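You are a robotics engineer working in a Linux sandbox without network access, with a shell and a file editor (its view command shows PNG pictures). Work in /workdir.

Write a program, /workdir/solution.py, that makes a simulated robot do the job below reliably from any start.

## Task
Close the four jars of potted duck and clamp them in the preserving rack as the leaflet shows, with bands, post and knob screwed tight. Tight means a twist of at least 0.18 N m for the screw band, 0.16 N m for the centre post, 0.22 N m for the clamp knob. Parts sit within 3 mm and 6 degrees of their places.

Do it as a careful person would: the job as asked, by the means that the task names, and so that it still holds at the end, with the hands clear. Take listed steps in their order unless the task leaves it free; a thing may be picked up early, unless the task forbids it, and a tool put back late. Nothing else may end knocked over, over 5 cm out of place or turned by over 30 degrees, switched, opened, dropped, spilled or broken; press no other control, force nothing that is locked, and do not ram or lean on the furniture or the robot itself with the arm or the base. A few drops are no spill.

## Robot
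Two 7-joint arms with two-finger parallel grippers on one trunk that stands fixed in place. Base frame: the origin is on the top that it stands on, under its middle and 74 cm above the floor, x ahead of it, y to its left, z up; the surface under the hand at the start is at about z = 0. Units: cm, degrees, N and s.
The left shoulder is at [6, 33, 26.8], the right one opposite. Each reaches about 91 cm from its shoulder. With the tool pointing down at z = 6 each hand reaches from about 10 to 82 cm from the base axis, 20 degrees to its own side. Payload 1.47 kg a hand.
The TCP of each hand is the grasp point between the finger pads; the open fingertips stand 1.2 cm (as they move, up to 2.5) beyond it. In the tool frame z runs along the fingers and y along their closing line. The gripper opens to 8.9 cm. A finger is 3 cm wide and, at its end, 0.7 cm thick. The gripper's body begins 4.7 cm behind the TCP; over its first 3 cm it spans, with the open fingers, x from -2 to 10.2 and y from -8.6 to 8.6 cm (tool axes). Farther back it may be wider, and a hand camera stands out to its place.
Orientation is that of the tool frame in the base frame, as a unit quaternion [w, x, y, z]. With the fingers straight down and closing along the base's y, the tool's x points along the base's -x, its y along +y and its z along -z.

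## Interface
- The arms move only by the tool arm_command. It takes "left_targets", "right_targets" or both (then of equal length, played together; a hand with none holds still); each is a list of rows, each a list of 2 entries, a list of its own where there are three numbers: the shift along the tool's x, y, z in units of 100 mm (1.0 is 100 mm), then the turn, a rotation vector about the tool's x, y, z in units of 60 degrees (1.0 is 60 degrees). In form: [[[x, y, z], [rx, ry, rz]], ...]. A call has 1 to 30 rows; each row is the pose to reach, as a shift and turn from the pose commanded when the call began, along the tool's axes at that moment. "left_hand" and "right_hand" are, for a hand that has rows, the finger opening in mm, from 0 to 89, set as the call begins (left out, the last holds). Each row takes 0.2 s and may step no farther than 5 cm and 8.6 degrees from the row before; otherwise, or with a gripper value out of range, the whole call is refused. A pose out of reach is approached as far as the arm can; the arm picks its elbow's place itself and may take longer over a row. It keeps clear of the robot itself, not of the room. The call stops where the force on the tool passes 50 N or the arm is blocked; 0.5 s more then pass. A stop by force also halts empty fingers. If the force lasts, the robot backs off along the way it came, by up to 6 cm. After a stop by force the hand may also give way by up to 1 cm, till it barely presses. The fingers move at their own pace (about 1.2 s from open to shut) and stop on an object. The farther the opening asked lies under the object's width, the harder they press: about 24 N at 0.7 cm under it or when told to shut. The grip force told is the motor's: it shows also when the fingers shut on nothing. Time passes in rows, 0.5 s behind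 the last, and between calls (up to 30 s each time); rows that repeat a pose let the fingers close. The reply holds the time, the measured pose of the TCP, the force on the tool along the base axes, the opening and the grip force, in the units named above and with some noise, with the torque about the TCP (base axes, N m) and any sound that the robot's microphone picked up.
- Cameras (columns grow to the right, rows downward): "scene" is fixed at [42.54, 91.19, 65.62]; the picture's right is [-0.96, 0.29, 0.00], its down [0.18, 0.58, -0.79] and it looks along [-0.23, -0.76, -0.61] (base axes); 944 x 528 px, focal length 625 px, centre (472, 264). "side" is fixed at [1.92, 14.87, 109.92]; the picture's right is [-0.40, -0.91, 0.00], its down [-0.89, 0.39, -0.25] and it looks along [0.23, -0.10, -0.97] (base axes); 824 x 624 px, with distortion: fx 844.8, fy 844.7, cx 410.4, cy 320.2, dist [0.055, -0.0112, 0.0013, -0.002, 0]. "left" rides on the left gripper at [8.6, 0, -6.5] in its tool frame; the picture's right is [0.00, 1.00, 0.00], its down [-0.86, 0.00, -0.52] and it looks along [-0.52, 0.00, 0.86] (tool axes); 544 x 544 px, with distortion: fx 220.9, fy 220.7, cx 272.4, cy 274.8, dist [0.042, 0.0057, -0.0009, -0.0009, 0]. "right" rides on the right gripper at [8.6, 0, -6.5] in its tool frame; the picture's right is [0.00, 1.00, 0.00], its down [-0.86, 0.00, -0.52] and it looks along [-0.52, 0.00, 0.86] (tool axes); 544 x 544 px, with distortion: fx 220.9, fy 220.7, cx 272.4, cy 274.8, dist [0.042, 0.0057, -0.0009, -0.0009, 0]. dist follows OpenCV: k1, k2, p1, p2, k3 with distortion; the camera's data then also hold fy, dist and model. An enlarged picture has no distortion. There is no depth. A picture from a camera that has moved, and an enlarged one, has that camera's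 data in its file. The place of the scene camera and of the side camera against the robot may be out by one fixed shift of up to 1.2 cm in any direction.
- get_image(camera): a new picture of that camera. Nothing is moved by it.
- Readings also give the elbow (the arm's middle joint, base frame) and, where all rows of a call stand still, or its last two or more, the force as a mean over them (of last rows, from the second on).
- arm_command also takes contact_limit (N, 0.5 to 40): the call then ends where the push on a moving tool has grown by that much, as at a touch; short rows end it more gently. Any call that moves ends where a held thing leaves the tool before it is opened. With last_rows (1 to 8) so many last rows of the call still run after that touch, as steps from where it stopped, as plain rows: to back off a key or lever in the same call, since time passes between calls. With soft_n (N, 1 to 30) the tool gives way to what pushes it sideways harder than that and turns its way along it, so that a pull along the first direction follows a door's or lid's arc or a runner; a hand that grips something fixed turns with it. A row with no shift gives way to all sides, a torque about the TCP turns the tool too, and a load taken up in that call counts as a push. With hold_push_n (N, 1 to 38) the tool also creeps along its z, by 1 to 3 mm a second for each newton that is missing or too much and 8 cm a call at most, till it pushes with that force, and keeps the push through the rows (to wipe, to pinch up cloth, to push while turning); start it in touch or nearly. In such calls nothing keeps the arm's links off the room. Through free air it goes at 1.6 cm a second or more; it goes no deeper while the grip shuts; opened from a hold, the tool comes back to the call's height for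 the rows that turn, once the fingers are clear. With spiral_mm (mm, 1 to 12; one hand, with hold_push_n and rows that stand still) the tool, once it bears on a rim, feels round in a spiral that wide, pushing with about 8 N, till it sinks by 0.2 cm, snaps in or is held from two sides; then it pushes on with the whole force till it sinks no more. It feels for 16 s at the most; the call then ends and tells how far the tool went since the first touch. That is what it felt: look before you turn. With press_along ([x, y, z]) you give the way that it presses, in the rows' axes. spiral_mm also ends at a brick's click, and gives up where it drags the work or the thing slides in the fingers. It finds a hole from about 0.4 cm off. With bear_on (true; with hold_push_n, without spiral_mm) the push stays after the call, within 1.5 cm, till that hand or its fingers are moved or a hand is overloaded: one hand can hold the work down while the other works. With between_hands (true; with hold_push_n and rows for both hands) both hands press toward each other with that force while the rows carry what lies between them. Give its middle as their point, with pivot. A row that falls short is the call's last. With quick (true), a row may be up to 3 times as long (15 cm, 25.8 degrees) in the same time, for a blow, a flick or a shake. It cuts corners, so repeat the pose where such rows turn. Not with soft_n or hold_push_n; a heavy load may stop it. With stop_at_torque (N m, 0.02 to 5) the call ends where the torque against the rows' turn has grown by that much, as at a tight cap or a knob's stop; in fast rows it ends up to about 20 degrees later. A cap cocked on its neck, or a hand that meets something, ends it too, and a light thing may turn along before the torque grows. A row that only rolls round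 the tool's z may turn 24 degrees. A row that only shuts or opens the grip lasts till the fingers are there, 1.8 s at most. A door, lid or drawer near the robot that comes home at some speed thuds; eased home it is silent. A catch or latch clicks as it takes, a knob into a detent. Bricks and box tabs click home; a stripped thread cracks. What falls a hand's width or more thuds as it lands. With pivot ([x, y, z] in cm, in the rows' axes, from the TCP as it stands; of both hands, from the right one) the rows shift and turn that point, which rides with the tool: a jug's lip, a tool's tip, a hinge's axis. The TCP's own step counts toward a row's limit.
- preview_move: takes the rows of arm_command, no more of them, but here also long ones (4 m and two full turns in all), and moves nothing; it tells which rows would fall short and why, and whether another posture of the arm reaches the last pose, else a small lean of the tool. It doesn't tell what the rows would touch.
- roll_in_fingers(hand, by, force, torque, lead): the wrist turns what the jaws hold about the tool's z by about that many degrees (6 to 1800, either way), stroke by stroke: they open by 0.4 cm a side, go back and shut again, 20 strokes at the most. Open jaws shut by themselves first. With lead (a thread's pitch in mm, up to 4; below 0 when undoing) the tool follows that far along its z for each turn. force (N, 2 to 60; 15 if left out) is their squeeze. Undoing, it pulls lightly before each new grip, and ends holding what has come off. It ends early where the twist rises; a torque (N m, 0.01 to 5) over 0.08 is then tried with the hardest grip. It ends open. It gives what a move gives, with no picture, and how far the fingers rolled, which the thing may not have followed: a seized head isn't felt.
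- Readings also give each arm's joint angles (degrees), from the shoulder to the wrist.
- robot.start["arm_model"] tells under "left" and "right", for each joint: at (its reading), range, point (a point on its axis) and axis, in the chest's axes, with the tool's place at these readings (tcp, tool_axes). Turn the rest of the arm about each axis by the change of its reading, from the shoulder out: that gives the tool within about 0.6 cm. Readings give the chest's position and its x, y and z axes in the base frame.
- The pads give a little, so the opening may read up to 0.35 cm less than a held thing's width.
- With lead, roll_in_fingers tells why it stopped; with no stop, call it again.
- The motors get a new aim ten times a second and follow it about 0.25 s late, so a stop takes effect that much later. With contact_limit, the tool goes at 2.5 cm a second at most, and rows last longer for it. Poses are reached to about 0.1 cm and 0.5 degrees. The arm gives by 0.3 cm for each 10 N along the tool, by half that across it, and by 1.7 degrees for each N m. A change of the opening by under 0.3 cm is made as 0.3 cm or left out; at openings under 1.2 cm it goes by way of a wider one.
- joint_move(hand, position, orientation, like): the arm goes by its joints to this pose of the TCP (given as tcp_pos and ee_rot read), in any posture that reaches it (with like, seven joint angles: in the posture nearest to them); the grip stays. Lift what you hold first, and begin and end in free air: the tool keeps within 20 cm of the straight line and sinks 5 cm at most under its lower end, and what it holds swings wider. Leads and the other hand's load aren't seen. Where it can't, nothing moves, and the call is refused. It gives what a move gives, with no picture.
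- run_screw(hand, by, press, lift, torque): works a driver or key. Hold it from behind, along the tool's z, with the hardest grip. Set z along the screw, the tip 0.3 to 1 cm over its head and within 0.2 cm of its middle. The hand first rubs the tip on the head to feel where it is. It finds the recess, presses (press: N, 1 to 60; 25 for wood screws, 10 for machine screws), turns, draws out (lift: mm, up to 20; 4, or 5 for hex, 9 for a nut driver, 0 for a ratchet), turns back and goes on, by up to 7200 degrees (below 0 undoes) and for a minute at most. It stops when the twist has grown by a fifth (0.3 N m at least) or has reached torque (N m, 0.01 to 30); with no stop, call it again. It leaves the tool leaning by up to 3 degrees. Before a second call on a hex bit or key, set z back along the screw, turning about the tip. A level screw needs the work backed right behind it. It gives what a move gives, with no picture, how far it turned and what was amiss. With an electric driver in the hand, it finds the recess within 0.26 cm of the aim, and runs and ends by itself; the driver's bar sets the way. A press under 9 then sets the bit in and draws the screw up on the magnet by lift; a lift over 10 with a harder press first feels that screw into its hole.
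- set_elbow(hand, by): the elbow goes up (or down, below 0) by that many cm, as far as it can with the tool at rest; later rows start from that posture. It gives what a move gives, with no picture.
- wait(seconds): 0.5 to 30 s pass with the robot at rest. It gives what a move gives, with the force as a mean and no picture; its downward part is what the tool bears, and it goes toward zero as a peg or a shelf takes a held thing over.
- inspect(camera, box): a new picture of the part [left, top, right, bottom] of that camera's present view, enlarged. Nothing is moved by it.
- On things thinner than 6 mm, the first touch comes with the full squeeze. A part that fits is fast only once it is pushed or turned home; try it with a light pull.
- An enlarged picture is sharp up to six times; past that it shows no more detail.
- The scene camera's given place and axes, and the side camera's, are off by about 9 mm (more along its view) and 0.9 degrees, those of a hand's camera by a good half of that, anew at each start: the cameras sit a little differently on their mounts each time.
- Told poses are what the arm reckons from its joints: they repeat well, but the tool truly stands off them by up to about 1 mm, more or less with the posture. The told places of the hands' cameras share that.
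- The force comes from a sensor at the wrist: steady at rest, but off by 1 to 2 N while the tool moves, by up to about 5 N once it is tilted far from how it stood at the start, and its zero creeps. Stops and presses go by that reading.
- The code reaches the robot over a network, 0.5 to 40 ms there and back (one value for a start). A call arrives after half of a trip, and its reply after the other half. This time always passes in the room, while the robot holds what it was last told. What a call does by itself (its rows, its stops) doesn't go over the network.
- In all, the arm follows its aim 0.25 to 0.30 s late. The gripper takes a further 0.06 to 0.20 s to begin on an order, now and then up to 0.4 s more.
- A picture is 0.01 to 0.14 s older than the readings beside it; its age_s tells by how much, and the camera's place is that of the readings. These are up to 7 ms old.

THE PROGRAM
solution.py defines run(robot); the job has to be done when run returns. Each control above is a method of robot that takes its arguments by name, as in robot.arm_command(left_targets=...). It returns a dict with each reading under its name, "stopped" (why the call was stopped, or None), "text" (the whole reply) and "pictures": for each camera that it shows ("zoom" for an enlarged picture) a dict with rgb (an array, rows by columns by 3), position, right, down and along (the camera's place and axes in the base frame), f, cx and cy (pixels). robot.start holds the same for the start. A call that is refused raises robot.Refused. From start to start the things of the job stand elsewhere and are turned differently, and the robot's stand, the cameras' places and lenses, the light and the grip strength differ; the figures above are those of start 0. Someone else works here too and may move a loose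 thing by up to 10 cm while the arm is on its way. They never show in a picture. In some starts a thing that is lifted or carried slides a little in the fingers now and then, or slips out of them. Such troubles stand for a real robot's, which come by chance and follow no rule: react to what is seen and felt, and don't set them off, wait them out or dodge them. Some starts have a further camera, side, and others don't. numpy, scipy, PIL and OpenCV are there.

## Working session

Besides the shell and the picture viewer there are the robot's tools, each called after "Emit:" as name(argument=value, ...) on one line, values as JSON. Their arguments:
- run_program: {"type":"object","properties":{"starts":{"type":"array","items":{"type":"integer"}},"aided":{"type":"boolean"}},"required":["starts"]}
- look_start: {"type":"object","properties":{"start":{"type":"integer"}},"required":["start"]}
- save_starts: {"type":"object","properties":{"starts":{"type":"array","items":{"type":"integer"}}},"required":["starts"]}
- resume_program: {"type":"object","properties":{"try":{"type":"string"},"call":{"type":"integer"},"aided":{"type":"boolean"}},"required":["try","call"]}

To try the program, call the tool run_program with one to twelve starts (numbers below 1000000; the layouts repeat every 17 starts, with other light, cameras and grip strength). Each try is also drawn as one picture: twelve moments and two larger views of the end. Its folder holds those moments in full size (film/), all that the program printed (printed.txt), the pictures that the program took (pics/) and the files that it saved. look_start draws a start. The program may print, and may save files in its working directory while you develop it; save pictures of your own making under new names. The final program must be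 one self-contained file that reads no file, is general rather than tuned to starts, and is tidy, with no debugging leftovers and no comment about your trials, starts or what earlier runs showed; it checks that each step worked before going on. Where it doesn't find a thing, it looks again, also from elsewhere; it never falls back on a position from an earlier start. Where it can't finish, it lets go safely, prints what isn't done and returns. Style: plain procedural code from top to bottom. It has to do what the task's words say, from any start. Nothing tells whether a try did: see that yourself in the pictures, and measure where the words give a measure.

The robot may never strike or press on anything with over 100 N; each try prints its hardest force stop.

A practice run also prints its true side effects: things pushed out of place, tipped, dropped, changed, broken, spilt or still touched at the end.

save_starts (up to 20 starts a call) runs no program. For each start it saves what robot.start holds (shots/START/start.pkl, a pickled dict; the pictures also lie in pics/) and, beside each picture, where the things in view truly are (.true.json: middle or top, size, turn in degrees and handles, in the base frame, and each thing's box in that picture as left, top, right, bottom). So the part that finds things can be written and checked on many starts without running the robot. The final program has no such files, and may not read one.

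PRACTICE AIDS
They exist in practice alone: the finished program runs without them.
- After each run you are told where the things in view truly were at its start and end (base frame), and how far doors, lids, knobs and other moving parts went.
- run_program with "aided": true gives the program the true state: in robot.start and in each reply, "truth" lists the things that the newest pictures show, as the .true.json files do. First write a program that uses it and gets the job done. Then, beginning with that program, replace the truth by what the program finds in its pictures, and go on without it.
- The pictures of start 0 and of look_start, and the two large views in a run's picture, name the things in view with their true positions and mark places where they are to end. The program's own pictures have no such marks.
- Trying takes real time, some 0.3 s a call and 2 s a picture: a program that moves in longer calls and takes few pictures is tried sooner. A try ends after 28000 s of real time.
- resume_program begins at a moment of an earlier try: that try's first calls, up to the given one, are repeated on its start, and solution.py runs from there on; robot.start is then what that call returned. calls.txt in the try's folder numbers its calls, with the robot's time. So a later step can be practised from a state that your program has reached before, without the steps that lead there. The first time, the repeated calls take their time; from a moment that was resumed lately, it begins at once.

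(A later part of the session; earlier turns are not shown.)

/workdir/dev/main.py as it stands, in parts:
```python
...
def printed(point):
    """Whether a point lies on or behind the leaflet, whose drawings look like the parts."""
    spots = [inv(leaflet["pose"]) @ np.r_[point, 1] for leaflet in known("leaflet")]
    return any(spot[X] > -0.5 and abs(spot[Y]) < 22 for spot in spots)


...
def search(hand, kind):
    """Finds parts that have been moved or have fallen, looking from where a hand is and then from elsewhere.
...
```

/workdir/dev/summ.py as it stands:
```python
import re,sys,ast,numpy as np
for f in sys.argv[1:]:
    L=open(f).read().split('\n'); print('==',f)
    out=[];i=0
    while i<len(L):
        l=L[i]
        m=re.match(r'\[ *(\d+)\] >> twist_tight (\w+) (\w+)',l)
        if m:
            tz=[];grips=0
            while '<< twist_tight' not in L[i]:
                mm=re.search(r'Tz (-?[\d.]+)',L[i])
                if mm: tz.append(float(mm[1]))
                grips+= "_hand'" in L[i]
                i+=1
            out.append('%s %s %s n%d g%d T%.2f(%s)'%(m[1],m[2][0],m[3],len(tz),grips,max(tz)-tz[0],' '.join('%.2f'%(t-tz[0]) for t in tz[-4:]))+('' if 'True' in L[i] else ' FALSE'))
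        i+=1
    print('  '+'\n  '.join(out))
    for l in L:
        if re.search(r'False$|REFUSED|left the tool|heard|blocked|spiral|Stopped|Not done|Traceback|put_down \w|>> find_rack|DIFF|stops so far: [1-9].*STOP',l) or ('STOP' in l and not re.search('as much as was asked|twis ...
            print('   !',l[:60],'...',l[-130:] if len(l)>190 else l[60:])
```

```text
truly, at the start (base frame, cm): preserving rack middle [34.2, 13.5, 1.0], turned -96.0 degrees; potted duck jar middle [21.0, 42.7, 4.1], turned -40.0 degrees; glass lid middle [23.3, -13.2, 1.6], turned -6.0 degrees; potted duck jar middle [24.5, 31.6, 4.5], turned -141.0 degrees; glass lid middle [2.8, -9.8, 0.7], turned 72.0 degrees; potted duck jar middle [35.9, 37.8, 4.5], turned 77.0 degrees; glass lid middle [12.9, -23.9, 0.7], turned 13.0 degrees; potted duck jar middle [34.1, 52.9, 4.2], turned -81.0 degrees; glass lid middle [26.2, -29.4, 1.6], turned -90.0 degrees; hold-down cross middle [43.8, -11.0, 1.8], turned -90.0 degrees; screw band middle [33.2, -6.0, 2.0], turned 90.0 degrees; screw band middle [47.6, -22.6, 2.0], turned -118.0 degrees; screw band middle [36.1, -24.4, 2.0], turned 106.0 degrees; screw band middle [33.3, -33.8, 1.8], turned 160.0 degrees; centre post middle [39.8, 48.0, 6.4], turned 90.0 degrees; clamp knob middle [44.7, -29.6, 2.0], turned -16.0 degrees
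truly, at the end (base frame, cm): preserving rack middle [34.3, 13.5, 1.0], turned -96.0 degrees; potted duck jar middle [38.0, 8.8, 4.2], turned 152.0 degrees; glass lid middle [39.1, 17.3, 7.9], turned -113.0 degrees; potted duck jar middle [29.5, 9.7, 4.2], turned -7.0 degrees; glass lid middle [29.5, 9.7, 7.9], turned 131.0 degrees; potted duck jar middle [39.1, 17.3, 4.2], turned 44.0 degrees; glass lid middle [37.9, 8.7, 7.9], turned -95.0 degrees; potted duck jar middle [30.5, 18.2, 4.2], turned -98.0 degrees; glass lid middle [30.5, 18.2, 7.9], turned 132.0 degrees; hold-down cross middle [34.3, 13.4, 9.7], turned 84.0 degrees; screw band middle [29.5, 9.7, 7.7], turned -36.0 degrees; screw band middle [30.5, 18.2, 7.7], turned 85.0 degrees; screw band middle [39.1, 17.3, 7.7], turned -7.0 degrees; screw band middle [38.0, 8.8, 7.7], turned 47.0 degrees; centre post middle [34.3, 13.5, 6.2], turned 162.0 degrees; clamp knob middle [34.3, 13.5, 11.6], turned -14.0 degrees
------------------------------------------------------------------------------------------------------------------------------------------------------------------------------------------------------------------------------------------------------------------------------------------------------------------------------------------------------------------------------------------------------------------------------------------------------------------------------------------------------------------------------------------------------------------------------------------------------------------------------------------------------------------------------------------------------------------------------------------------------------------------------------------------------------------------------------------------------------------------------------------------------------------------------------------------------------------------------------------------------------------------------------------------------------------------------------------------------------------------------------------------------------------------------------------------------------------------------------------------------------------------------------------------------------------------------------------------------------------------------------------------------------------------------------------------------------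---------------------------------------------------------------------------------------------------------------------------------------------------------------------------------------------------------------------------------------------------------------------------------------------------------------------------------------------------------------------------------------------------------------------------------------------------------------------------------------------------------------------------------------------------------------------------------------------------------------------------------------------------------------------------------------------------------------------------------------------------------------------------------------------------------------------------------------------------------------------------------------------------------------------------------------------------------------------------------------------------------------------------------------------------------------------------------------------------------------------------------------

start 167: the program ran to its end; ended at 1686 s after 803 calls; force stops 0; side effects: none; picture: runs/042_start167/film.png
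truly, at the start (base frame, cm): preserving rack middle [35.4, 22.8, 1.0], turned 12.0 degrees; potted duck jar middle [30.1, 42.8, 4.5], turned -172.0 degrees; glass lid middle [22.2, 1.5, 1.3], turned -4.0 degrees; potted duck jar middle [21.4, 43.3, 4.2], turned -173.0 degrees; glass lid middle [16.8, -8.6, 0.7], turned 166.0 degrees; potted duck jar middle [43.1, 48.5, 4.5], turned -166.0 degrees; glass lid middle [25.8, -5.3, 1.6], turned 17.0 degrees; potted duck jar middle [34.0, 61.2, 4.5], turned -166.0 degrees; glass lid middle [13.0, -18.0, 0.7], turned -75.0 degrees; hold-down cross middle [43.8, -1.0, 1.8], turned -90.0 degrees; screw band middle [33.2, 4.0, 2.0], turned 90.0 degrees; screw band middle [50.2, -17.3, 2.0], turned -51.0 degrees; screw band middle [33.2, -11.6, 2.0], turned 90.0 degrees; screw band middle [33.2, -19.4, 2.0], turned 90.0 degrees; centre post middle [39.8, 58.0, 6.4], turned 90.0 degrees; clamp knob middle [42.1, -17.4, 2.0], turned 140.0 degrees
truly, at the end (base frame, cm): preserving rack middle [35.4, 22.8, 1.0], turned 12.0 degrees; potted duck jar middle [32.2, 17.7, 4.2], turned 43.0 degrees; glass lid middle [30.3, 26.2, 7.9], turned 26.0 degrees; potted duck jar middle [40.6, 19.4, 4.2], turned 21.0 degrees; glass lid middle [32.1, 17.7, 7.9], turned -21.0 degrees; potted duck jar middle [38.7, 27.8, 4.2], turned -64.0 degrees; glass lid middle [38.7, 27.9, 7.9], turned -179.0 degrees; potted duck jar middle [30.2, 26.1, 4.2], turned 133.0 degrees; glass lid middle [40.6, 19.4, 7.9], turned 105.0 degrees; hold-down cross middle [35.3, 22.8, 9.7], turned 103.0 degrees; screw band middle [40.6, 19.4, 7.7], turned -92.0 degrees; screw band middle [38.7, 27.8, 7.7], turned 34.0 degrees; screw band middle [30.2, 26.1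, 7.7], turned 86.0 degrees; screw band middle [32.2, 17.7, 7.7], turned 69.0 degrees; centre post middle [35.4, 22.8, 6.2], turned 105.0 degrees; clamp knob middle [35.4, 22.8, 11.6], turned -113.0 degrees
---------------------------------------------------------------------------------------------------------------------------------------------------------------------------------------------------------------------------------------------------------------------------------------------------------------------------------------------------------------------------------------------------------------------------------------------------------------------------------------------------------------------------------------------------------------------------------------------------------------------------------------------------------------------------------------------------------------------------------------------------------------------------------------------------------------------------------------------------------------------------------------------------------------------------------------------------------------------------------------------------------------------------------------------------------------------------------------------------------------------------------------------------------------------------------------------------------------------------------------------------------------------------------------------------------------------------------------------------------------------------------------------------------------------------------------------------------------------------------------------------------------------------------------------------------------------------------------------------------------------------------------------------------------------------------------------------------------------------------------------------------------------------------------------------------------------------------------------------------------------------------------------------------------------------------------------------------------------------------------------------------------------------------------------------------------------------------------------------------------------------------------------------------------------------------------------------------------------------------------------------------------------------------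------------------------------------------------------------------------------------------------------------------------------------------------------------------------------------------------------------------------------------------------------------------------------------------------------------------

start 168: the program ran to its end; ended at 1737 s after 872 calls; force stops 0; side effects: none; picture: runs/042_start168/film.png
truly, at the start (base frame, cm): preserving rack middle [34.2, 20.9, 1.0], turned -98.0 degrees; potted duck jar middle [28.3, 54.2, 4.5], turned -132.0 degrees; glass lid middle [18.6, 5.5, 0.7], turned -89.0 degrees; potted duck jar middle [21.0, 44.9, 4.1], turned -175.0 degrees; glass lid middle [25.9, -1.7, 1.6], turned 53.0 degrees; potted duck jar middle [46.3, 49.4, 4.2], turned 14.0 degrees; glass lid middle [8.3, -5.4, 0.7], turned 156.0 degrees; potted duck jar middle [44.4, 41.4, 4.5], turned 88.0 degrees; glass lid middle [15.9, -21.7, 0.7], turned 153.0 degrees; hold-down cross middle [44.0, -1.9, 1.8], turned -89.0 degrees; screw band middle [33.3, 2.9, 2.0], turned 91.0 degrees; screw band middle [33.5, -4.9, 2.0], turned 91.0 degrees; screw band middle [47.5, -23.6, 2.0], turned -20.0 degrees; screw band middle [33.7, -20.5, 2.0], turned 91.0 degrees; centre post middle [39.8, 58.0, 6.4], turned 90.0 degrees; clamp knob middle [40.9, -12.5, 2.0], turned -55.0 degrees
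truly, at the end (base frame, cm): preserving rack middle [34.2, 20.9, 1.0], turned -98.0 degrees; potted duck jar middle [39.1, 24.5, 4.2], turned 116.0 degrees; glass lid middle [30.5, 25.8, 7.9], turned -51.0 degrees; potted duck jar middle [37.9, 16.0, 4.2], turned 31.0 degrees; glass lid middle [39.0, 24.4, 7.9], turned -31.0 degrees; potted duck jar middle [30.5, 25.8, 4.2], turned 112.0 degrees; glass lid middle [37.9, 16.0, 7.9], turned 62.0 degrees; potted duck jar middle [29.4, 17.3, 4.2], turned -82.0 degrees; glass lid middle [29.4, 17.3, 7.9], turned 29.0 degrees; hold-down cross middle [34.2, 20.8, 9.7], turned -99.0 degrees; screw band middle [29.4, 17.3, 7.7], turned -8.0 degrees; screw band middle [37.9, 16.0, 7.7], turned 173.0 degrees; screw band middle [30.5, 25.8, 7.7], turned 178.0 degrees; screw band middle [39.1, 24.5, 7.7], turned 78.0 degrees; centre post middle [34.2, 20.9, 6.2], turned 103.0 degrees; clamp knob middle [34.2, 20.9, 11.6], turned -175.0 degrees
-----------------------------------------------------------------------------------------------------------------------------------------------------------------------------------------------------------------------------------------------------------------------------------------------------------------------------------------------------------------------------------------------------------------------------------------------------------------------------------------------------------------------------------------------------------------------------------------------------------------------------------------------------------------------------------------------------------------------------------------------------------------------------------------------------------------------------------------------------------------------------------------------------------------------------------------------------------------------------------------------------------------------------------------------------------------------------------------------------------------------------------------------------------------------------------------------------------------------------------------------------------------------------------------------------------------------------------------------------------------------------------------------------------------------------------------------------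----------------------------------------------------------------------------------------------------------------------------------------------------------------------------------------------------------------------------------------------------------------------------------------------------------------------------------------------------------------------------------------------------------------------------------------------------------------------------------------------------------------------------------------------------------------------------------------------------------------------------------------------------------------------------------------------------------------------------------------------------------------------------------------------------------------------------------------------------------------------------------------------------------------------------------------------------------------------------------------------------------------------------------------------------------------------------------------------------------------------------------------------

start 169: the program ran to its end; ended at 1718 s after 837 calls; force stops 0; side effects: none; picture: runs/042_start169/film.png
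truly, at the start (base frame, cm): preserving rack middle [34.7, 20.7, 1.0], turned -91.0 degrees; potted duck jar middle [21.2, 55.4, 4.2], turned -132.0 degrees; glass lid middle [11.6, 4.9, 0.7], turned 125.0 degrees; potted duck jar middle [26.3, 40.7, 4.5], turned 2.0 degrees; glass lid middle [20.9, -11.9, 0.8], turned 123.0 degrees; potted duck jar middle [42.0, 49.3, 4.5], turned 125.0 degrees; glass lid middle [26.2, 3.1, 1.6], turned 38.0 degrees; potted duck jar middle [33.1, 41.6, 4.5], turned 176.0 degrees; glass lid middle [9.0, -19.6, 0.7], turned 2.0 degrees; hold-down cross middle [43.8, -1.0, 1.8], turned -90.0 degrees; screw band middle [44.3, -24.0, 1.7], turned -20.0 degrees; screw band middle [33.2, -3.8, 2.0], turned 90.0 degrees; screw band middle [33.2, -11.6, 2.0], turned 90.0 degrees; screw band middle [27.3, -23.4, 1.9], turned 48.0 degrees; centre post middle [39.8, 58.0, 6.4], turned 90.0 degrees; clamp knob middle [43.3, -12.0, 2.0], turned 132.0 degrees
truly, at the end (base frame, cm): preserving rack middle [34.8, 20.8, 1.0], turned -91.0 degrees; potted duck jar middle [30.4, 16.7, 4.2], turned -22.0 degrees; potted duck jar middle [39.0, 16.4, 4.2], turned -148.0 degrees; glass lid middle [30.6, 25.3, 7.9], turned 28.0 degrees; potted duck jar middle [39.3, 24.9, 4.2], turned 127.0 degrees; glass lid middle [39.3, 24.9, 7.9], turned 84.0 degrees; potted duck jar middle [30.6, 25.3, 4.2], turned 55.0 degrees; glass lid middle [39.0, 16.4, 7.9], turned -164.0 degrees; hold-down cross middle [34.9, 20.8, 9.7], turned 88.0 degrees; screw band middle [30.4, 16.7, 7.7], turned 97.0 degrees; screw band middle [30.6, 25.3, 7.7], turned 13.0 degrees; screw band middle [39.3, 24.9, 7.7], turned 90.0 degrees; screw band middle [39.0, 16.4, 7.7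], turned -72.0 degrees; centre post middle [34.8, 20.8, 6.2], turned 128.0 degrees; clamp knob middle [34.8, 20.8, 11.6], turned -55.0 degrees; green napkin middle [33.9, -98.9, 1.5], its own corners [[36.9, -93.8, 0.1], [43.3, -100.0, 0.1], [34.3, -111.4, 0.1], [23.1, -91.9, 0.1]], 35% lying open
------------------------------------------------------------------------------------------------------------------------------------------------------------------------------------------------------------------------------------------------------------------------------------------------------------------------------------------------------------------------------------------------------------------------------------------------------------------------------------------------------------------------------------------------------------------------------------------------------------------------------------------------------------------------------------------------------------------------------------------------------------------------------------------------------------------------------------------------------------------------------------------------------------------------------------------------------------------------------------------------------------------------------------------------------------------------------------------------------------------------------------------------------------------------------------------------------------------------------------------------------------------------------------------------------------------------------------------------------------------------------------------------------------------------------------------------------------------------------------------------------------------------------------------------------------------------------------------------------------------------------------------------------------------------------------------------------------------------------------------------------------------------------------------------------------------------------------------------------------------------------------------------------------------------------------------------------------------------------------------------------------------------------------------------------------------------------------------------------------------------------------------------------------------------------------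---------------------------------------------------------------------------------------------------------------------------------------------------------------------------------------------------------------------------------------------------------------------------------------------------------------------------------------------------------------------------------------------------------------

start 170: the program ran to its end; ended at 1650 s after 775 calls; force stops 0; side effects: none; picture: runs/042_start170/film.png
truly, at the start (base frame, cm): preserving rack middle [31.8, 16.9, 1.0], turned -80.0 degrees; potted duck jar middle [19.6, 44.8, 4.5], turned -24.0 degrees; glass lid middle [15.9, -2.9, 0.8], turned -113.0 degrees; potted duck jar middle [23.8, 35.8, 4.5], turned 32.0 degrees; glass lid middle [1.2, -19.5, 0.7], turned 138.0 degrees; potted duck jar middle [35.7, 37.2, 4.5], turned 81.0 degrees; glass lid middle [21.2, -16.6, 1.6], turned -90.0 degrees; potted duck jar middle [20.4, 53.6, 4.5], turned 46.0 degrees; glass lid middle [13.0, -14.0, 0.7], turned 157.0 degrees; hold-down cross middle [38.8, -6.0, 1.8], turned -90.0 degrees; screw band middle [28.2, -1.0, 2.0], turned 90.0 degrees; screw band middle [28.2, -8.8, 2.0], turned 90.0 degrees; screw band middle [28.9, -21.0, 2.0], turned -159.0 degrees; screw band middle [40.0, -29.0, 1.7], turned -127.0 degrees; centre post middle [35.5, 53.7, 6.4], turned 84.0 degrees; clamp knob middle [27.4, -29.3, 1.1], turned -120.0 degrees
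truly, at the end (base frame, cm): preserving rack middle [31.8, 17.0, 1.0], turned -80.0 degrees; potted duck jar middle [36.8, 13.6, 4.2], turned -177.0 degrees; glass lid middle [26.8, 20.5, 7.9], turned -22.0 degrees; potted duck jar middle [28.4, 12.0, 4.2], turned 167.0 degrees; potted duck jar middle [35.2, 21.9, 4.2], turned -177.0 degrees; glass lid middle [35.2, 21.9, 7.9], turned 72.0 degrees; potted duck jar middle [26.8, 20.5, 4.2], turned -134.0 degrees; glass lid middle [28.4, 11.9, 7.9], turned -69.0 degrees; hold-down cross middle [31.8, 17.0, 9.7], turned 10.0 degrees; screw band middle [26.8, 20.5, 7.7], turned -94.0 degrees; screw band middle [28.4, 12.0, 7.7], turned -37.0 degrees; screw band middle [35.2, 21.9, 7.7], turned -107.0 degrees; screw band middle [36.8, 13.6, 7.7], turned 93.0 degrees; centre post middle [31.8, 17.0, 6.2], turned -49.0 degrees; clamp knob middle [31.8, 17.0, 11.6], turned -39.0 degrees; blue tea towel middle [27.4, -43.9, 2.7], its own corners [[16.8, -37.0, 0.1], [30.3, -44.3, 0.1], [41.4, -42.5, 0.4], [17.9, -41.0, 3.8]], 15% lying open
----------------------------------------------------------------------------------------------------------------------------------------------------------------------------------------------------------------------------------------------------------------------------------------------------------------------------------------------------------------------------------------------------------------------------------------------------------------------------------------------------------------------------------------------------------------------------------------------------------------------------------------------------------------------------------------------------------------------------------------------------------------------------------------------------------------------------------------------------------------------------------------------------------------------------------------------------------------------------------------------------------------------------------------------------------------------------------------------------------------------------------------------------------------------------------------------------------------------------------------------------------------------------------------------------------------------------------------------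-----------------------------------------------------------------------------------------------------------------------------------------------------------------------------------------------------------------------------------------------------------------------------------------------------------------------------------------------------------------------------------------------------------------------------------------------------------------------------------------------------------------------------------------------------------------------------------------------------------------------------------------------------------------------------------------------------------------------------------------------------------------------------------------------------------------------------------------------------------------------------------------------------------------------------------------------------------------------------------------------------------------------------------------------------------------------------------------------------------------------------------------------------------------------------------------------------------------------------------------------------

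start 171: the program ran to its end; ended at 1765 s after 875 calls; force stops 0; side effects: none; picture: runs/042_start171/film.png
truly, at the start (base frame, cm): preserving rack middle [35.6, 20.1, 1.0], turned -85.0 degrees; potted duck jar middle [30.6, 62.8, 4.1], turned 48.0 degrees; glass lid middle [17.2, -4.4, 0.7], turned -97.0 degrees; potted duck jar middle [23.3, 53.3, 4.5], turned -132.0 degrees; glass lid middle [31.6, -17.4, 1.6], turned -113.0 degrees; potted duck jar middle [22.1, 39.2, 4.5], turned -40.0 degrees; glass lid middle [14.0, 2.8, 0.7], turned -146.0 degrees; potted duck jar middle [30.7, 50.5, 4.5], turned 176.0 degrees; glass lid middle [6.6, -18.8, 0.7], turned 147.0 degrees; hold-down cross middle [44.3, -1.3, 1.8], turned -90.0 degrees; screw band middle [39.8, -24.0, 1.8], turned -152.0 degrees; screw band middle [33.7, -4.1, 2.0], turned 90.0 degrees; screw band middle [40.0, -13.8, 2.0], turned -93.0 degrees; screw band middle [50.3, -24.1, 1.6], turned 163.0 degrees; centre post middle [40.3, 55.7, 6.4], turned 82.0 degrees; clamp knob middle [48.0, -14.5, 2.0], turned 117.0 degrees
truly, at the end (base frame, cm): preserving rack middle [35.6, 20.1, 1.0], turned -86.0 degrees; potted duck jar middle [31.0, 24.2, 4.2], turned 27.0 degrees; potted duck jar middle [31.7, 15.6, 4.2], turned 100.0 degrees; glass lid middle [39.6, 24.7, 7.9], turned -105.0 degrees; potted duck jar middle [40.2, 16.1, 4.2], turned 156.0 degrees; glass lid middle [31.0, 24.2, 7.9], turned -94.0 degrees; potted duck jar middle [39.6, 24.7, 4.2], turned 138.0 degrees; glass lid middle [40.1, 16.1, 7.9], turned -27.0 degrees; hold-down cross middle [35.6, 20.1, 9.7], turned 93.0 degrees; screw band middle [31.7, 15.6, 7.7], turned -29.0 degrees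; screw band middle [31.0, 24.2, 7.7], turned -129.0 degrees; screw band middle [39.6, 24.7, 7.7], turned -166.0 degrees; screw band middle [40.2, 16.1, 7.7], turned 178.0 degrees; centre post middle [35.6, 20.1, 6.2], turned -169.0 degrees; clamp knob middle [35.6, 20.1, 11.6], turned 6.0 degrees; green napkin middle [34.0, -98.8, 1.5], its own corners [[36.9, -93.8, 0.1], [43.4, -99.9, 0.1], [34.3, -111.4, 0.1], [23.1, -91.9, 0.1]], 35% lying open
--------------------------------------------------------------------------------------------------------------------------------------------------------------------------------------------------------------------------------------------------------------------------------------------------------------------------------------------------------------------------------------------------------------------------------------------------------------------------------------------------------------------------------------------------------------------------------------------------------------------------------------------------------------------------------------------------------------------------------------------------------------------------------------------------------------------------------------------------------------------------------------------------------------------------------------------------------------------------------------------------------------------------------------------------------------------------------------------------------------------------------------------------------------------------------------------------------------------------------------------------------------------------------------------------------------------------------------------------------------------------------------------------------------------------------------------------------------------------------------------------------------------------------------------------------------------------------------------------------------------------------------------------------------------------------------------------------------------------------------------------------------------------------------------------------------------------------------------------------------------------------------------------------------------------------------------------------------------------------------------------------------------------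-------------------------------------------------------------------------------------------------------------------------------------------------------------------------------------------------------------------------------------------------------------------------------------------------------------------------------------------------------------------------------------------------------------------------------------------------------------------------------------------------------------------------------------------------------------------------

start 172: the program ran to its end; ended at 1683 s after 806 calls; force stops 0; side effects: none; picture: runs/042_start172/film.png
truly, at the start (base frame, cm): preserving rack middle [34.3, 7.8, 1.0], turned -87.0 degrees; potted duck jar middle [23.1, 42.7, 4.5], turned -66.0 degrees; glass lid middle [13.5, -15.7, 0.7], turned -153.0 degrees; potted duck jar middle [37.1, 23.6, 4.5], turned -157.0 degrees; glass lid middle [26.2, -18.8, 1.6], turned -90.0 degrees; potted duck jar middle [41.2, 36.5, 4.5], turned -40.0 degrees; glass lid middle [31.4, -33.7, 1.6], turned 26.0 degrees; potted duck jar middle [20.6, 34.4, 4.2], turned -153.0 degrees; glass lid middle [17.3, -23.6, 0.7], turned 2.0 degrees; hold-down cross middle [43.8, -16.0, 1.8], turned -90.0 degrees; screw band middle [32.0, -8.7, 2.0], turned -71.0 degrees; screw band middle [33.2, -18.8, 2.0], turned 90.0 degrees; screw band middle [42.3, -28.8, 2.0], turned 37.0 degrees; screw band middle [40.9, -37.4, 2.0], turned -71.0 degrees; centre post middle [38.5, 44.0, 6.4], turned 93.0 degrees; clamp knob middle [49.8, -34.5, 2.0], turned -101.0 degrees
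truly, at the end (base frame, cm): preserving rack middle [34.3, 7.7, 1.0], turned -87.0 degrees; potted duck jar middle [30.3, 3.1, 4.2], turned 46.0 degrees; glass lid middle [30.4, 3.1, 7.9], turned -25.0 degrees; potted duck jar middle [38.3, 12.3, 4.2], turned 92.0 degrees; glass lid middle [38.2, 12.3, 7.9], turned 113.0 degrees; potted duck jar middle [29.9, 11.8, 4.2], turned 72.0 degrees; glass lid middle [29.9, 11.7, 7.9], turned 168.0 degrees; potted duck jar middle [38.9, 3.8, 4.2], turned 74.0 degrees; glass lid middle [38.9, 3.8, 7.9], turned 173.0 degrees; hold-down cross middle [34.3, 7.6, 9.7], turned -87.0 degrees; screw band middle [29.9, 11.8, 7.7], turned 112.0 degrees; screw band middle [38.3, 12.3, 7.7], turned -86.0 degrees; screw band middle [30.3, 3.1, 7.7], turned -158.0 degrees; screw band middle [38.8, 3.8, 7.7], turned -13.0 degrees; centre post middle [34.3, 7.7, 6.2], turned -5.0 degrees; clamp knob middle [34.3, 7.7, 11.6], turned 123.0 degrees
---------------------------------------------------------------------------------------------------------------------------------------------------------------------------------------------------------------------------------------------------------------------------------------------------------------------------------------------------------------------------------------------------------------------------------------------------------------------------------------------------------------------------------------------------------------------------------------------------------------------------------------------------------------------------------------------------------------------------------------------------------------------------------------------------------------------------------------------------------------------------------------------------------------------------------------------------------------------------------------------------------------------------------------------------------------------------------------------------------------------------------------------------------------------------------------------------------------------------------------------------------------------------------------------------------------------------------------------------------------------------------------------------------------------------------------------------------------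------------------------------------------------------------------------------------------------------------------------------------------------------------------------------------------------------------------------------------------------------------------------------------------------------------------------------------------------------------------------------------------------------------------------------------------------------------------------------------------------------------------------------------------------------------------------------------------------------------------------------------------------------------------------------------------------------------------------------------------------------------------------------------------------------------------------------------------------------------------------------------------------------------------------------------------------------------------------------------------------------------------------------------------------------------------------------------------------------------------------------------
```

```bash
cd /workdir; for d in runs/042_*; do python dev/summ.py $d/printed.txt 2>&1 | cut -c1-230 | head -8; done | head -70; python dev/t_heights.py 'runs/042*/printed.txt' | cut -c1-420; for s in 169 170 171; do grep 'thing lid' runs/042_start$s/printed.txt | cut -c1-80; done
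```

```text
== runs/042_start161/printed.txt
  332 r post n4 g1 T0.27(0.00 -0.01 0.19 0.27)
  1187 r band n4 g1 T0.31(0.00 0.07 0.21 0.31)
  1239 r band n4 g1 T0.34(0.00 0.03 0.16 0.34)
  1295 l band n7 g1 T0.27(0.16 0.16 0.15 0.27)
  1348 l band n5 g1 T0.36(-0.02 0.12 0.11 0.36)
  1636 l knob n29 g3 T0.34(0.29 0.29 0.31 0.34)
== runs/042_start162/printed.txt
  339 r post n55 g5 T0.20(-0.02 0.03 -0.04 0.00)
  1247 r band n4 g1 T0.29(0.00 -0.02 0.23 0.29)
  1299 r band n8 g1 T0.29(0.21 0.24 0.23 0.29)
  1362 l band n4 g1 T0.34(0.00 -0.02 0.22 0.34)
  1414 l band n4 g1 T0.32(0.00 0.07 0.19 0.32)
  1688 l knob n16 g1 T0.32(0.28 0.29 0.24 0.32)
== runs/042_start163/printed.txt
  328 r post n4 g1 T0.24(0.00 -0.02 0.19 0.24)
  1209 r band n4 g1 T0.32(0.00 -0.03 0.14 0.32)
  1263 r band n4 g1 T0.45(0.00 -0.01 0.25 0.45)
  1320 l band n3 g1 T0.27(0.00 0.01 0.27)
  1367 l band n5 g1 T0.40(0.01 0.09 0.24 0.40)
  1645 l knob n13 g1 T0.32(0.24 0.27 0.28 0.32)
   ! [ 196] joint l  [35.54, 12.85, 22.08] q [33, -21, 1, 139, 1, ... mmanded pose is now the measured one stopped (left hand): the held thing left the tool; the commanded pose is now the measured one
== runs/042_start164/printed.txt
  332 r post n4 g1 T0.27(0.00 -0.01 0.21 0.27)
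  1315 r band n4 g1 T0.45(0.00 0.01 0.14 0.45)
  1367 r band n4 g1 T0.33(0.00 -0.07 0.14 0.33)
  1423 l band n4 g1 T0.42(0.00 -0.09 0.16 0.42)
  1475 l band n4 g1 T0.45(0.00 0.00 0.22 0.45)
  1752 l knob n15 g1 T0.34(0.22 0.26 0.23 0.34)
   ! [ 507] arm_c l  [21.16, 35.88, 21.97] q [-27, -41, -1, 153,  ...  measured one heard: thud | stopped in row 4 (left hand): the held thing left the tool; the commanded pose is now the measured one
== runs/042_start165/printed.txt
  331 l post n3 g1 T0.28(0.00 0.01 0.28)
  1214 r band n4 g1 T0.39(0.00 0.01 0.25 0.39)
  1270 r band n8 g1 T0.36(0.19 0.19 0.24 0.36)
  1334 l band n4 g1 T0.31(0.00 0.01 0.21 0.31)
  1386 l band n5 g1 T0.28(-0.04 0.06 0.20 0.28)
  1670 l knob n3 g1 T0.33(0.00 0.01 0.33)
   ! [ 985] REFUSED joint_move {'hand': 'right', 'position': [27. ... 982456899413612, 0.029734952566301816], 'like': [64.0, 44.9, 13.6, 49.9, -5.8, 83.5, -101.0]} it found no way there; nothing moved
== runs/042_start166/printed.txt
  331 l post n4 g1 T0.28(0.00 -0.01 0.19 0.28)
  1179 r band n5 g1 T0.44(-0.02 0.20 0.26 0.44)
  1233 r band n4 g1 T0.37(0.00 0.03 0.24 0.37)
  1289 l band n4 g1 T0.35(0.00 -0.04 0.23 0.35)
  1338 l band n4 g1 T0.31(0.00 -0.03 0.16 0.31)
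  1615 r knob n8 g1 T0.34(0.28 0.30 0.26 0.34)
== runs/042_start167/printed.txt
  325 r post n3 g1 T0.24(0.00 -0.02 0.24)
  1235 r band n4 g1 T0.41(0.00 0.02 0.16 0.41)
  1289 r band n4 g1 T0.46(0.00 -0.03 0.17 0.46)
  1344 l band n5 g1 T0.53(-0.08 0.14 0.20 0.53)
  1394 l band n5 g1 T0.32(0.01 0.19 0.15 0.32)
  1674 l knob n3 g1 T0.42(0.00 0.03 0.42)
   ! [ 461] << pick_up False ... 
== runs/042_start168/printed.txt
  346 r post n22 g3 T0.23(0.00 -0.01 0.01 0.23)
  1252 r band n4 g1 T0.44(0.00 -0.04 0.12 0.44)
  1304 r band n4 g1 T0.27(0.00 0.00 0.21 0.27)
  1359 l band n7 g1 T0.32(-0.02 0.23 0.17 0.32)
  1410 l band n5 g1 T0.30(-0.02 0.09 0.24 0.30)
  1690 l knob n29 g3 T0.32(0.28 0.28 0.26 0.32)
   ! [ 605] << pick_up False ... 
== runs/042_start169/printed.txt
  335 l post n5 g1 T0.27(-0.03 0.16 0.23 0.27)
  1212 r band n4 g1 T0.27(0.00 -0.02 0.20 0.27)
  1263 r band n4 g1 T0.35(0.00 -0.01 0.17 0.35)
  1319 l band n9 g1 T0.48(0.23 0.14 0.25 0.48)
  1374 l band n8 g1 T0.44(0.03 0.18 0.25 0.44)
  1664 r knob n33 g3 T0.34(0.27 0.30 0.30 0.34)
   ! [ 165] << pick_up False ... 
== runs/042_start170/printed.txt
post 11 release [0.33 0.34 0.35 0.39 0.4  0.41 0.42] after [0.38 0.38 0.4  0.43 0.44]
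    [('161', [0.39], 0.42), ('162', [0.34], 0.4), ('164', [0.39], 0.41), ('165', [0.42], 0.39), ('166', [0.4], 0.42), ('167', [0.33], 0.39), ('168', [0.34], 0.39), ('169', [0.4], 0.42), ('170', [0.37], 0.44), ('171', [0.36], 0.38), ('172', [0.39], 0.4)]
jar 48 release [-0.13 -0.08 -0.04  0.01  0.05  0.09  0.12] after [-0.07 -0.04 -0.01  0.02  0.08]
    []
lid 49 release [-0.07 -0.06  0.    0.03  0.06  0.13  0.42] after [-6.57 -0.03  0.02  0.07  0.07]
    [('164', [0.42, 0.42, 0.42], 'False', -6.57)]
band 48 release [0.4  0.44 0.46 0.49 0.53 0.56 0.61] after [0.44 0.46 0.5  0.55 0.6 ]
    [('164', [1.07, 1.02, 0.52], 'True', 0.51), ('169', [0.83, 0.55], 'True', 0.48)]
cross 12 release [-0.11 -0.1  -0.08 -0.04  0.1   0.13  0.15] after [-0.09 -0.07  0.04  0.15  0.2 ]
    []
knob 12 release [0.35 0.42 0.52 0.56 0.57 0.67 0.71] after [0.5  0.53 0.58 0.66 0.7 ]
    [('161', [0.57], 0.58), ('162', [0.71], 0.62), ('163', [0.55], 0.58), ('164', [0.56], 0.6), ('165', [0.55], 0.56), ('166', [0.35], 0.5), ('167', [0.47], 0.6), ('168', [0.58], 0.57), ('169', [0.5], 0.55), ('170', [0.85, 0.86, 0.53], 0.58), ('171', [0.64], 0.7), ('172', [0.87, 0.57], 0.61)]
[1718]    thing lid fitted [39.26 25.12  7.86] lean 0 score 0.86
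[1718]    thing lid fitted [30.4  16.66  7.86] lean 0 score 0.82
[1718]    thing lid fitted [30.58 25.35  7.86] lean 0 score 0.84
[1718]    thing lid fitted [38.92 16.37  7.86] lean 0 score 0.84
[1650]    thing lid fitted [35.3  21.99  7.88] lean 0 score 0.88
[1650]    thing lid fitted [28.45 11.88  7.9 ] lean 0 score 0.87
[1650]    thing lid fitted [26.88 20.42  7.87] lean 0 score 0.81
[1650]    thing lid fitted [36.82 13.58  7.9 ] lean 0 score 0.86
[1765]    thing lid fitted [39.57 24.73  7.87] lean 0 score 0.89
[1765]    thing lid fitted [31.73 15.32  7.85] lean 0 score 0.72
[1765]    thing lid fitted [40.22 16.12  7.88] lean 0 score 0.68
[1765]    thing lid fitted [30.93 24.1   7.9 ] lean 0 score 0.67
```

```bash
cd /workdir; for s in 162 168; do python - $s <<'EOF'
import re,sys
L=open(f'runs/042_start{sys.argv[1]}/printed.txt').read().split('\n')
i=next(k for k,l in enumerate(L) if '>> twist_tight' in l and 'post' in l)
for l in L[i-4:i]: print(l[:330])
row=[]
for l in L[i+1:]:
    if '<< twist_tight' in l: break
    m=re.search(r"(\{.*\})? \[([-\d., ]+)\] q \[.*?(-?\d+)\] gap ([\d.]+) F \[(.*?)\] Tz ([-\d.]+)",l)
    if m.group(1): print(' '.join(row)); row=[m.group(1),m.group(2),'gap',m.group(4),'q7',m.group(3),':']
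    row.append(m.group(6)+('!' if 'STOP' in l or 'heard' in l else ''))
print(' '.join(row))
EOF
done; for s in 170 171 172; do python dev/summ.py runs/042_start$s/printed.txt | cut -c1-150; done
```

```text
[ 232] arm_c r {'contact_limit': 6} [36.83, 6.37, 16.1] q [60, 10, -8, 117, 2, 54, -142] gap 4.08 F [0.0, -0.1, 0.1] Tz 0.01   
[ 237] arm_c r {'contact_limit': 5} [36.8, 6.33, 8.68] q [58, 17, -7, 121, 3, 42, -143] gap 4.08 F [0.1, 0.1, -0.1] Tz 0.01   
[ 303] roll_ r {'by': 1800, 'force': 15, 'torque': 0.192, 'lead': 1} [36.76, 6.4, 8.43] q [63, 17, -12, 121, 6, 42, 166] gap 3.84 F [0.3, 0.1, 0.0] Tz 0.0   fingers rolled: 1210.0 | strokes: 7
[ 339] roll_ r {'by': 1800, 'force': 15, 'torque': 0.192, 'lead': 1} [36.72, 6.32, 8.35] q [34, 18, 18, 121, -8, 42, -4] gap 3.87 F [-0.1, 0.0, 0.0] Tz 0.01  STOP the twist at the wrist rose to the torque asked for fingers rolled: 222.0 | strokes: 4 | stopped: the twist at the wrist rose to the torque asked for
0.01
{'right_hand': 17.0} 36.72, 6.32, 8.35 gap 2.43 q7 -4 : -0.01 0.13 0.2 0.19 0.16 0.16 0.14 0.14 0.12 0.09 0.08 0.06 0.06 0.04 0.01 -0.02
{'right_hand': 35.0} 36.71, 6.35, 8.32 gap 3.48 q7 25 : 0.01 0.0 0.0
{'right_hand': 17.0} 36.71, 6.28, 8.42 gap 2.43 q7 -4 : -0.01 0.11 0.21 0.19 0.17 0.15 0.13 0.13 0.12 0.1 0.09 0.08 0.06 0.04 -0.01 -0.01
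{'right_hand': 35.0} 36.71, 6.34, 8.39 gap 3.48 q7 25 : 0.01 0.01 0.01
{'right_hand': 17.0} 36.72, 6.31, 8.4 gap 2.43 q7 -4 : 0.0 0.13 0.2 0.21 0.17 0.16 0.15 0.14 0.12 0.1 0.1 0.07 -0.01 0.04 -0.03 0.01
[ 239] arm_c r {'contact_limit': 6} [33.99, 20.96, 16.11] q [61, 30, 2, 87, -2, 63, -49] gap 4.13 F [0.1, 0.2, 0.0] Tz -0.01   
[ 245] arm_c r {'contact_limit': 5} [34.13, 20.85, 8.75] q [60, 35, 3, 92, -2, 53, -49] gap 4.13 F [0.0, 0.1, -0.1] Tz -0.01   
[ 310] roll_ r {'by': 1800, 'force': 15, 'torque': 0.192, 'lead': 1} [34.14, 20.96, 8.36] q [77, 37, -18, 91, 14, 54, 172] gap 3.78 F [-0.1, 0.0, 0.1] Tz -0.01   fingers rolled: 1130.0 | strokes: 7
[ 346] roll_ r {'by': 1800, 'force': 15, 'torque': 0.192, 'lead': 1} [34.14, 20.89, 8.19] q [57, 36, 6, 91, -4, 53, 67] gap 3.81 F [0.0, 0.0, -0.1] Tz 0.0  STOP the twist at the wrist rose to the torque asked for fingers rolled: 284.0 | strokes: 4 | stopped: the twist at the wrist rose to the torque asked for
0.0
{'right_hand': 17.0} 34.15, 20.89, 8.18 gap 2.4 q7 67 : 0.02 0.18 0.18 0.16 0.14 0.12 0.11 0.11 0.06 0.05 0.04 0.02 0.01 0.01 0.02 0.13
{'right_hand': 35.0} 34.06, 20.92, 8.18 gap 3.49 q7 95 : 0.0 0.0 -0.01
{'right_hand': 17.0} 34.18, 20.88, 8.15 gap 2.4 q7 67 : 0.01 0.23
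== runs/042_start170/printed.txt
  326 l post n4 g1 T0.26(0.00 -0.01 0.16 0.26)
  1192 r band n4 g1 T0.36(0.00 -0.06 0.24 0.36)
  1246 r band n4 g1 T0.27(0.00 -0.07 0.21 0.27)
  1301 l band n4 g1 T0.35(0.00 0.04 0.20 0.35)
  1349 l band n4 g1 T0.38(0.00 0.00 0.14 0.38)
  1638 l knob n3 g1 T0.35(0.00 0.03 0.35)
   ! [1458] arm_c l {'hold_push_n': 6, 'spiral_mm': 3, 'press_alo ... 34] | stopped in row 3 (left hand): it sank and bears again, or is held from two
== runs/042_start171/printed.txt
  339 r post n3 g1 T0.24(0.00 0.00 0.24)
  1224 r band n4 g1 T0.32(0.00 -0.06 0.19 0.32)
  1275 r band n4 g1 T0.36(0.00 0.02 0.25 0.36)
  1331 l band n5 g1 T0.35(0.10 0.23 0.26 0.35)
  1380 l band n6 g1 T0.41(0.13 0.25 0.23 0.41)
  1700 r knob n41 g5 T0.35(-0.01 -0.01 -0.02 0.35)
   ! [ 616] << pick_up False ... 
   ! [ 691] << pick_up False ... 
   ! [1419] << pick_up False ... 
== runs/042_start172/printed.txt
  336 r post n4 g1 T0.24(0.00 0.00 0.17 0.24)
  1220 r band n4 g1 T0.33(0.00 -0.02 0.22 0.33)
  1272 r band n3 g1 T0.31(0.00 0.03 0.31)
  1330 l band n4 g1 T0.32(0.00 -0.03 0.18 0.32)
  1386 l band n4 g1 T0.37(0.00 -0.02 0.16 0.37)
  1669 r knob n3 g1 T0.34(0.00 0.01 0.34)
   ! [ 727] << pick_up False ... 
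```

```bash
cd /workdir; python - <<'EOF'
import re,glob,collections
n=collections.Counter()
for f in sorted(glob.glob('runs/02[3-8]_*/printed.txt')+glob.glob('runs/03[12]_*/printed.txt')+glob.glob('runs/042_*/printed.txt')):
    L=open(f).read().split('\n')
    for i,l in enumerate(L):
        if '>> twist_tight' in l:
            kind=l.split()[-1]; n[kind]+=1; strokes=[]
            for l2 in L[i+1:]:
                if '<< twist_tight' in l2: break
                m=re.search(r"(\{.*\})? \[([-\d., ]+)\] q .* Tz ([-\d.]+)",l2)
                if not m: continue
                if m.group(1): strokes.append([])
                if strokes: strokes[-1].append(float(m.group(3)))
            peaks=[max(s) for s in strokes[::2]]
            if len(peaks)>1: print(f[5:17],kind,peaks,l2.split()[-1])
print(n)
EOF
grep -A22 '>> pick_up' runs/042_start171/printed.txt | grep -B7 'pick_up False' | grep 'fit#\|False' | cut -c1-130 | head -12; grep -A14 'lower_onto False' runs/042_start164/printed.txt | cut -c1-170 | head -8; grep -B6 'lower_onto False' runs/042_start164/printed.txt | cut -c1-330
```

```text
023_start100 knob [0.28, 0.34] True
023_start101 knob [0.34, 0.39] True
023_start103 knob [0.21, 0.28] True
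023_start104 knob [0.24, 0.3] True
023_start105 post [0.23, 0.23] True
023_start105 knob [0.27, 0.29, 0.38] True
023_start107 knob [0.25, 0.33] True
024_start109 knob [0.26, 0.34] True
024_start114 knob [0.25, 0.3] True
024_start115 knob [0.31, 0.33] True
026_start11/ knob [0.16, 0.19, 0.21, 0.32, 0.35] True
026_start2/p knob [0.29, 0.34] True
026_start7/p post [0.23, 0.24] True
028_start119 knob [0.3, 0.31] True
028_start121 knob [0.29, 0.35] True
028_start123 knob [0.29, 0.37] True
031_start126 knob [0.28, 0.31] True
031_start128 post [0.23, 0.24] True
031_start130 knob [0.32, 0.35, 0.36] True
031_start131 post [0.19, 0.21, 0.21, 0.18] True
031_start131 knob [0.26, 0.34] True
031_start133 post [0.21, 0.22, 0.23, 0.22] True
031_start135 post [0.22, 0.22] True
031_start136 knob [0.31, 0.36] True
032_start137 knob [0.26, 0.31, 0.32] True
032_start138 knob [0.31, 0.35] True
032_start141 knob [0.27, 0.33] True
032_start144 knob [0.34, 0.35] True
042_start161 knob [0.28, 0.33] True
042_start162 post [0.2, 0.21, 0.21] True
042_start168 post [0.18, 0.23] True
042_start168 knob [0.26, 0.32] True
042_start169 knob [0.27, 0.33] True
042_start171 knob [0.27, 0.29, 0.32] True
Counter({'band': 266, 'post': 66, 'knob': 62})
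[ 608]   fit#199 lid [14.05  2.71  0.64] lean 28.6 score 0.53 delta [ 0.04  0.23 -0.3  -0.   -0.   -0.  ] 
[ 616]   fit#200 lid [13.99  2.86 -0.05] lean 16.9 score 0.29 delta [ 0.14 -0.14 -0.68 -8.56 -8.52 -0.  ] 
[ 616]   fit#201 lid [14.04  2.74 -0.  ] lean 0.1 score 0.51 delta [-0.36  0.54 -0.49  0.11  0.08  0.  ] 
[ 616] << pick_up False
[ 683]   fit#211 lid [17.33 -4.5   0.25] lean 16.2 score 0.46 delta [ 0.15  0.24  0.16 -0.   -0.   -0.  ] 
[ 691]   fit#212 lid [17.2  -4.45  0.03] lean 0.1 score 0.69 delta [ -0.08   0.08  -0.23   8.65 -13.72  -0.  ] 
[ 691]   fit#213 lid [17.2  -4.45  0.03] lean 0.1 score 0.71 delta [-0.44 -0.14 -0.16  0.08  0.06 -0.  ] 
[ 691] << pick_up False
[1412]   fit#304 cross [44.33 -1.27  0.86] lean 0.1 score 0.95 delta [ 0.05  0.03 -0.08  0.   -0.    0.05] 
[1419]   fit#305 cross [44.6  -2.1   1.07] lean 19.2 score 0.18 delta [  0.26  -0.83   0.21 -13.16 -14.04  -3.84] 
[1419]   fit#306 cross [44.58 -2.09  1.04] lean 19.6 score 0.18 delta [  0.25  -0.82   0.18 -13.7  -13.96  -3.42] 
[1419] << pick_up False
[ 690] << lower_onto False
[ 692] arm_c r  [37.6, 14.36, 21.55] q [52, 20, 5, 94, -3, 66, 63] gap 4.41 F [0.1, 0.2, 0.4] Tz -0.01   
[ 692]   fit#216 lid [37.51 14.42 18.29] lean 0.3 score 0.78 delta [ 0.04 -0.02 -0.47 -0.01 -0.02  0.  ] 
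[ 695] joint r  [38.06, 14.53, 22.0] q [57, 21, -2, 91, 0, 68, 152] gap 4.41 F [0.0, -0.1, 0.5] Tz -0.01   
[ 695]   fit#217 lid [38.06 14.68 18.73] lean 0.4 score 0.81 delta [ 0.04  0.08 -0.01  0.08 -0.24 -0.  ] 
[ 695]   fit#218 jar [38.15 14.68  0.66] lean 0.1 score 0.82 delta [ 0.03  0.06 -0.01  0.   -0.    0.  ] 
[ 700] arm_c r {'contact_limit': 6} [38.12, 14.54, 12.69] q [55, 26, 1, 99, -1, 56, 153] gap 4.41 F [0.0, 0.1, 0.6] Tz -0.01   
[ 700]   fit#219 lid [38.14 14.69  9.41] lean 0.2 score 0.78 delta [ 0.02 -0.01 -0.01  0.07 -0.21 -0.  ] 
[ 668] >> lower_onto right goal [38.14 14.62  7.23]
[ 669] arm_c r {'contact_limit': 5} [38.26, 14.57, 11.11] q [53, 27, 4, 101, -3, 52, 64] gap 4.41 F [-0.1, 0.2, 0.6] Tz 0.0   
[ 670] arm_c r {'contact_limit': 5} [38.1, 14.61, 11.16] q [53, 27, 4, 101, -3, 52, 64] gap 4.41 F [-0.1, 0.0, 0.6] Tz 0.0   
[ 672] arm_c r {'contact_limit': 4} [38.22, 14.54, 10.53] q [53, 27, 4, 101, -3, 51, 64] gap 4.41 F [-0.2, 0.0, 1.1] Tz -0.01  STOP stopped in row 7 (right hand): the force on the tool changed by as much as was asked; the commanded pose now lies on the row's line, as far along as the tool got stopped in row 7 (right hand): the f
[ 673] arm_c r {'contact_limit': 7} [38.21, 14.66, 10.53] q [53, 27, 4, 101, -3, 51, 64] gap 4.41 F [-0.2, 0.4, 1.4] Tz -0.01  STOP stopped in row 6 (right hand): the force on the tool changed by as much as was asked; the commanded pose now lies on the row's line, as far along as the tool got stopped in row 6 (right hand): the f
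[ 690] arm_c r {'hold_push_n': 6, 'spiral_mm': 3, 'press_along': [-0.019965983879316723, 0.0010192844623074602, 0.9998001403015085]} [37.94, 14.43, 10.53] q [53, 26, 4, 103, -4, 50, 63] gap 4.41 F [2.9, 0.3, 5.4] Tz -0.03   the right tool went since the first touch: [-0.27, -0.19, 0.0]
[ 690] << lower_onto False
```

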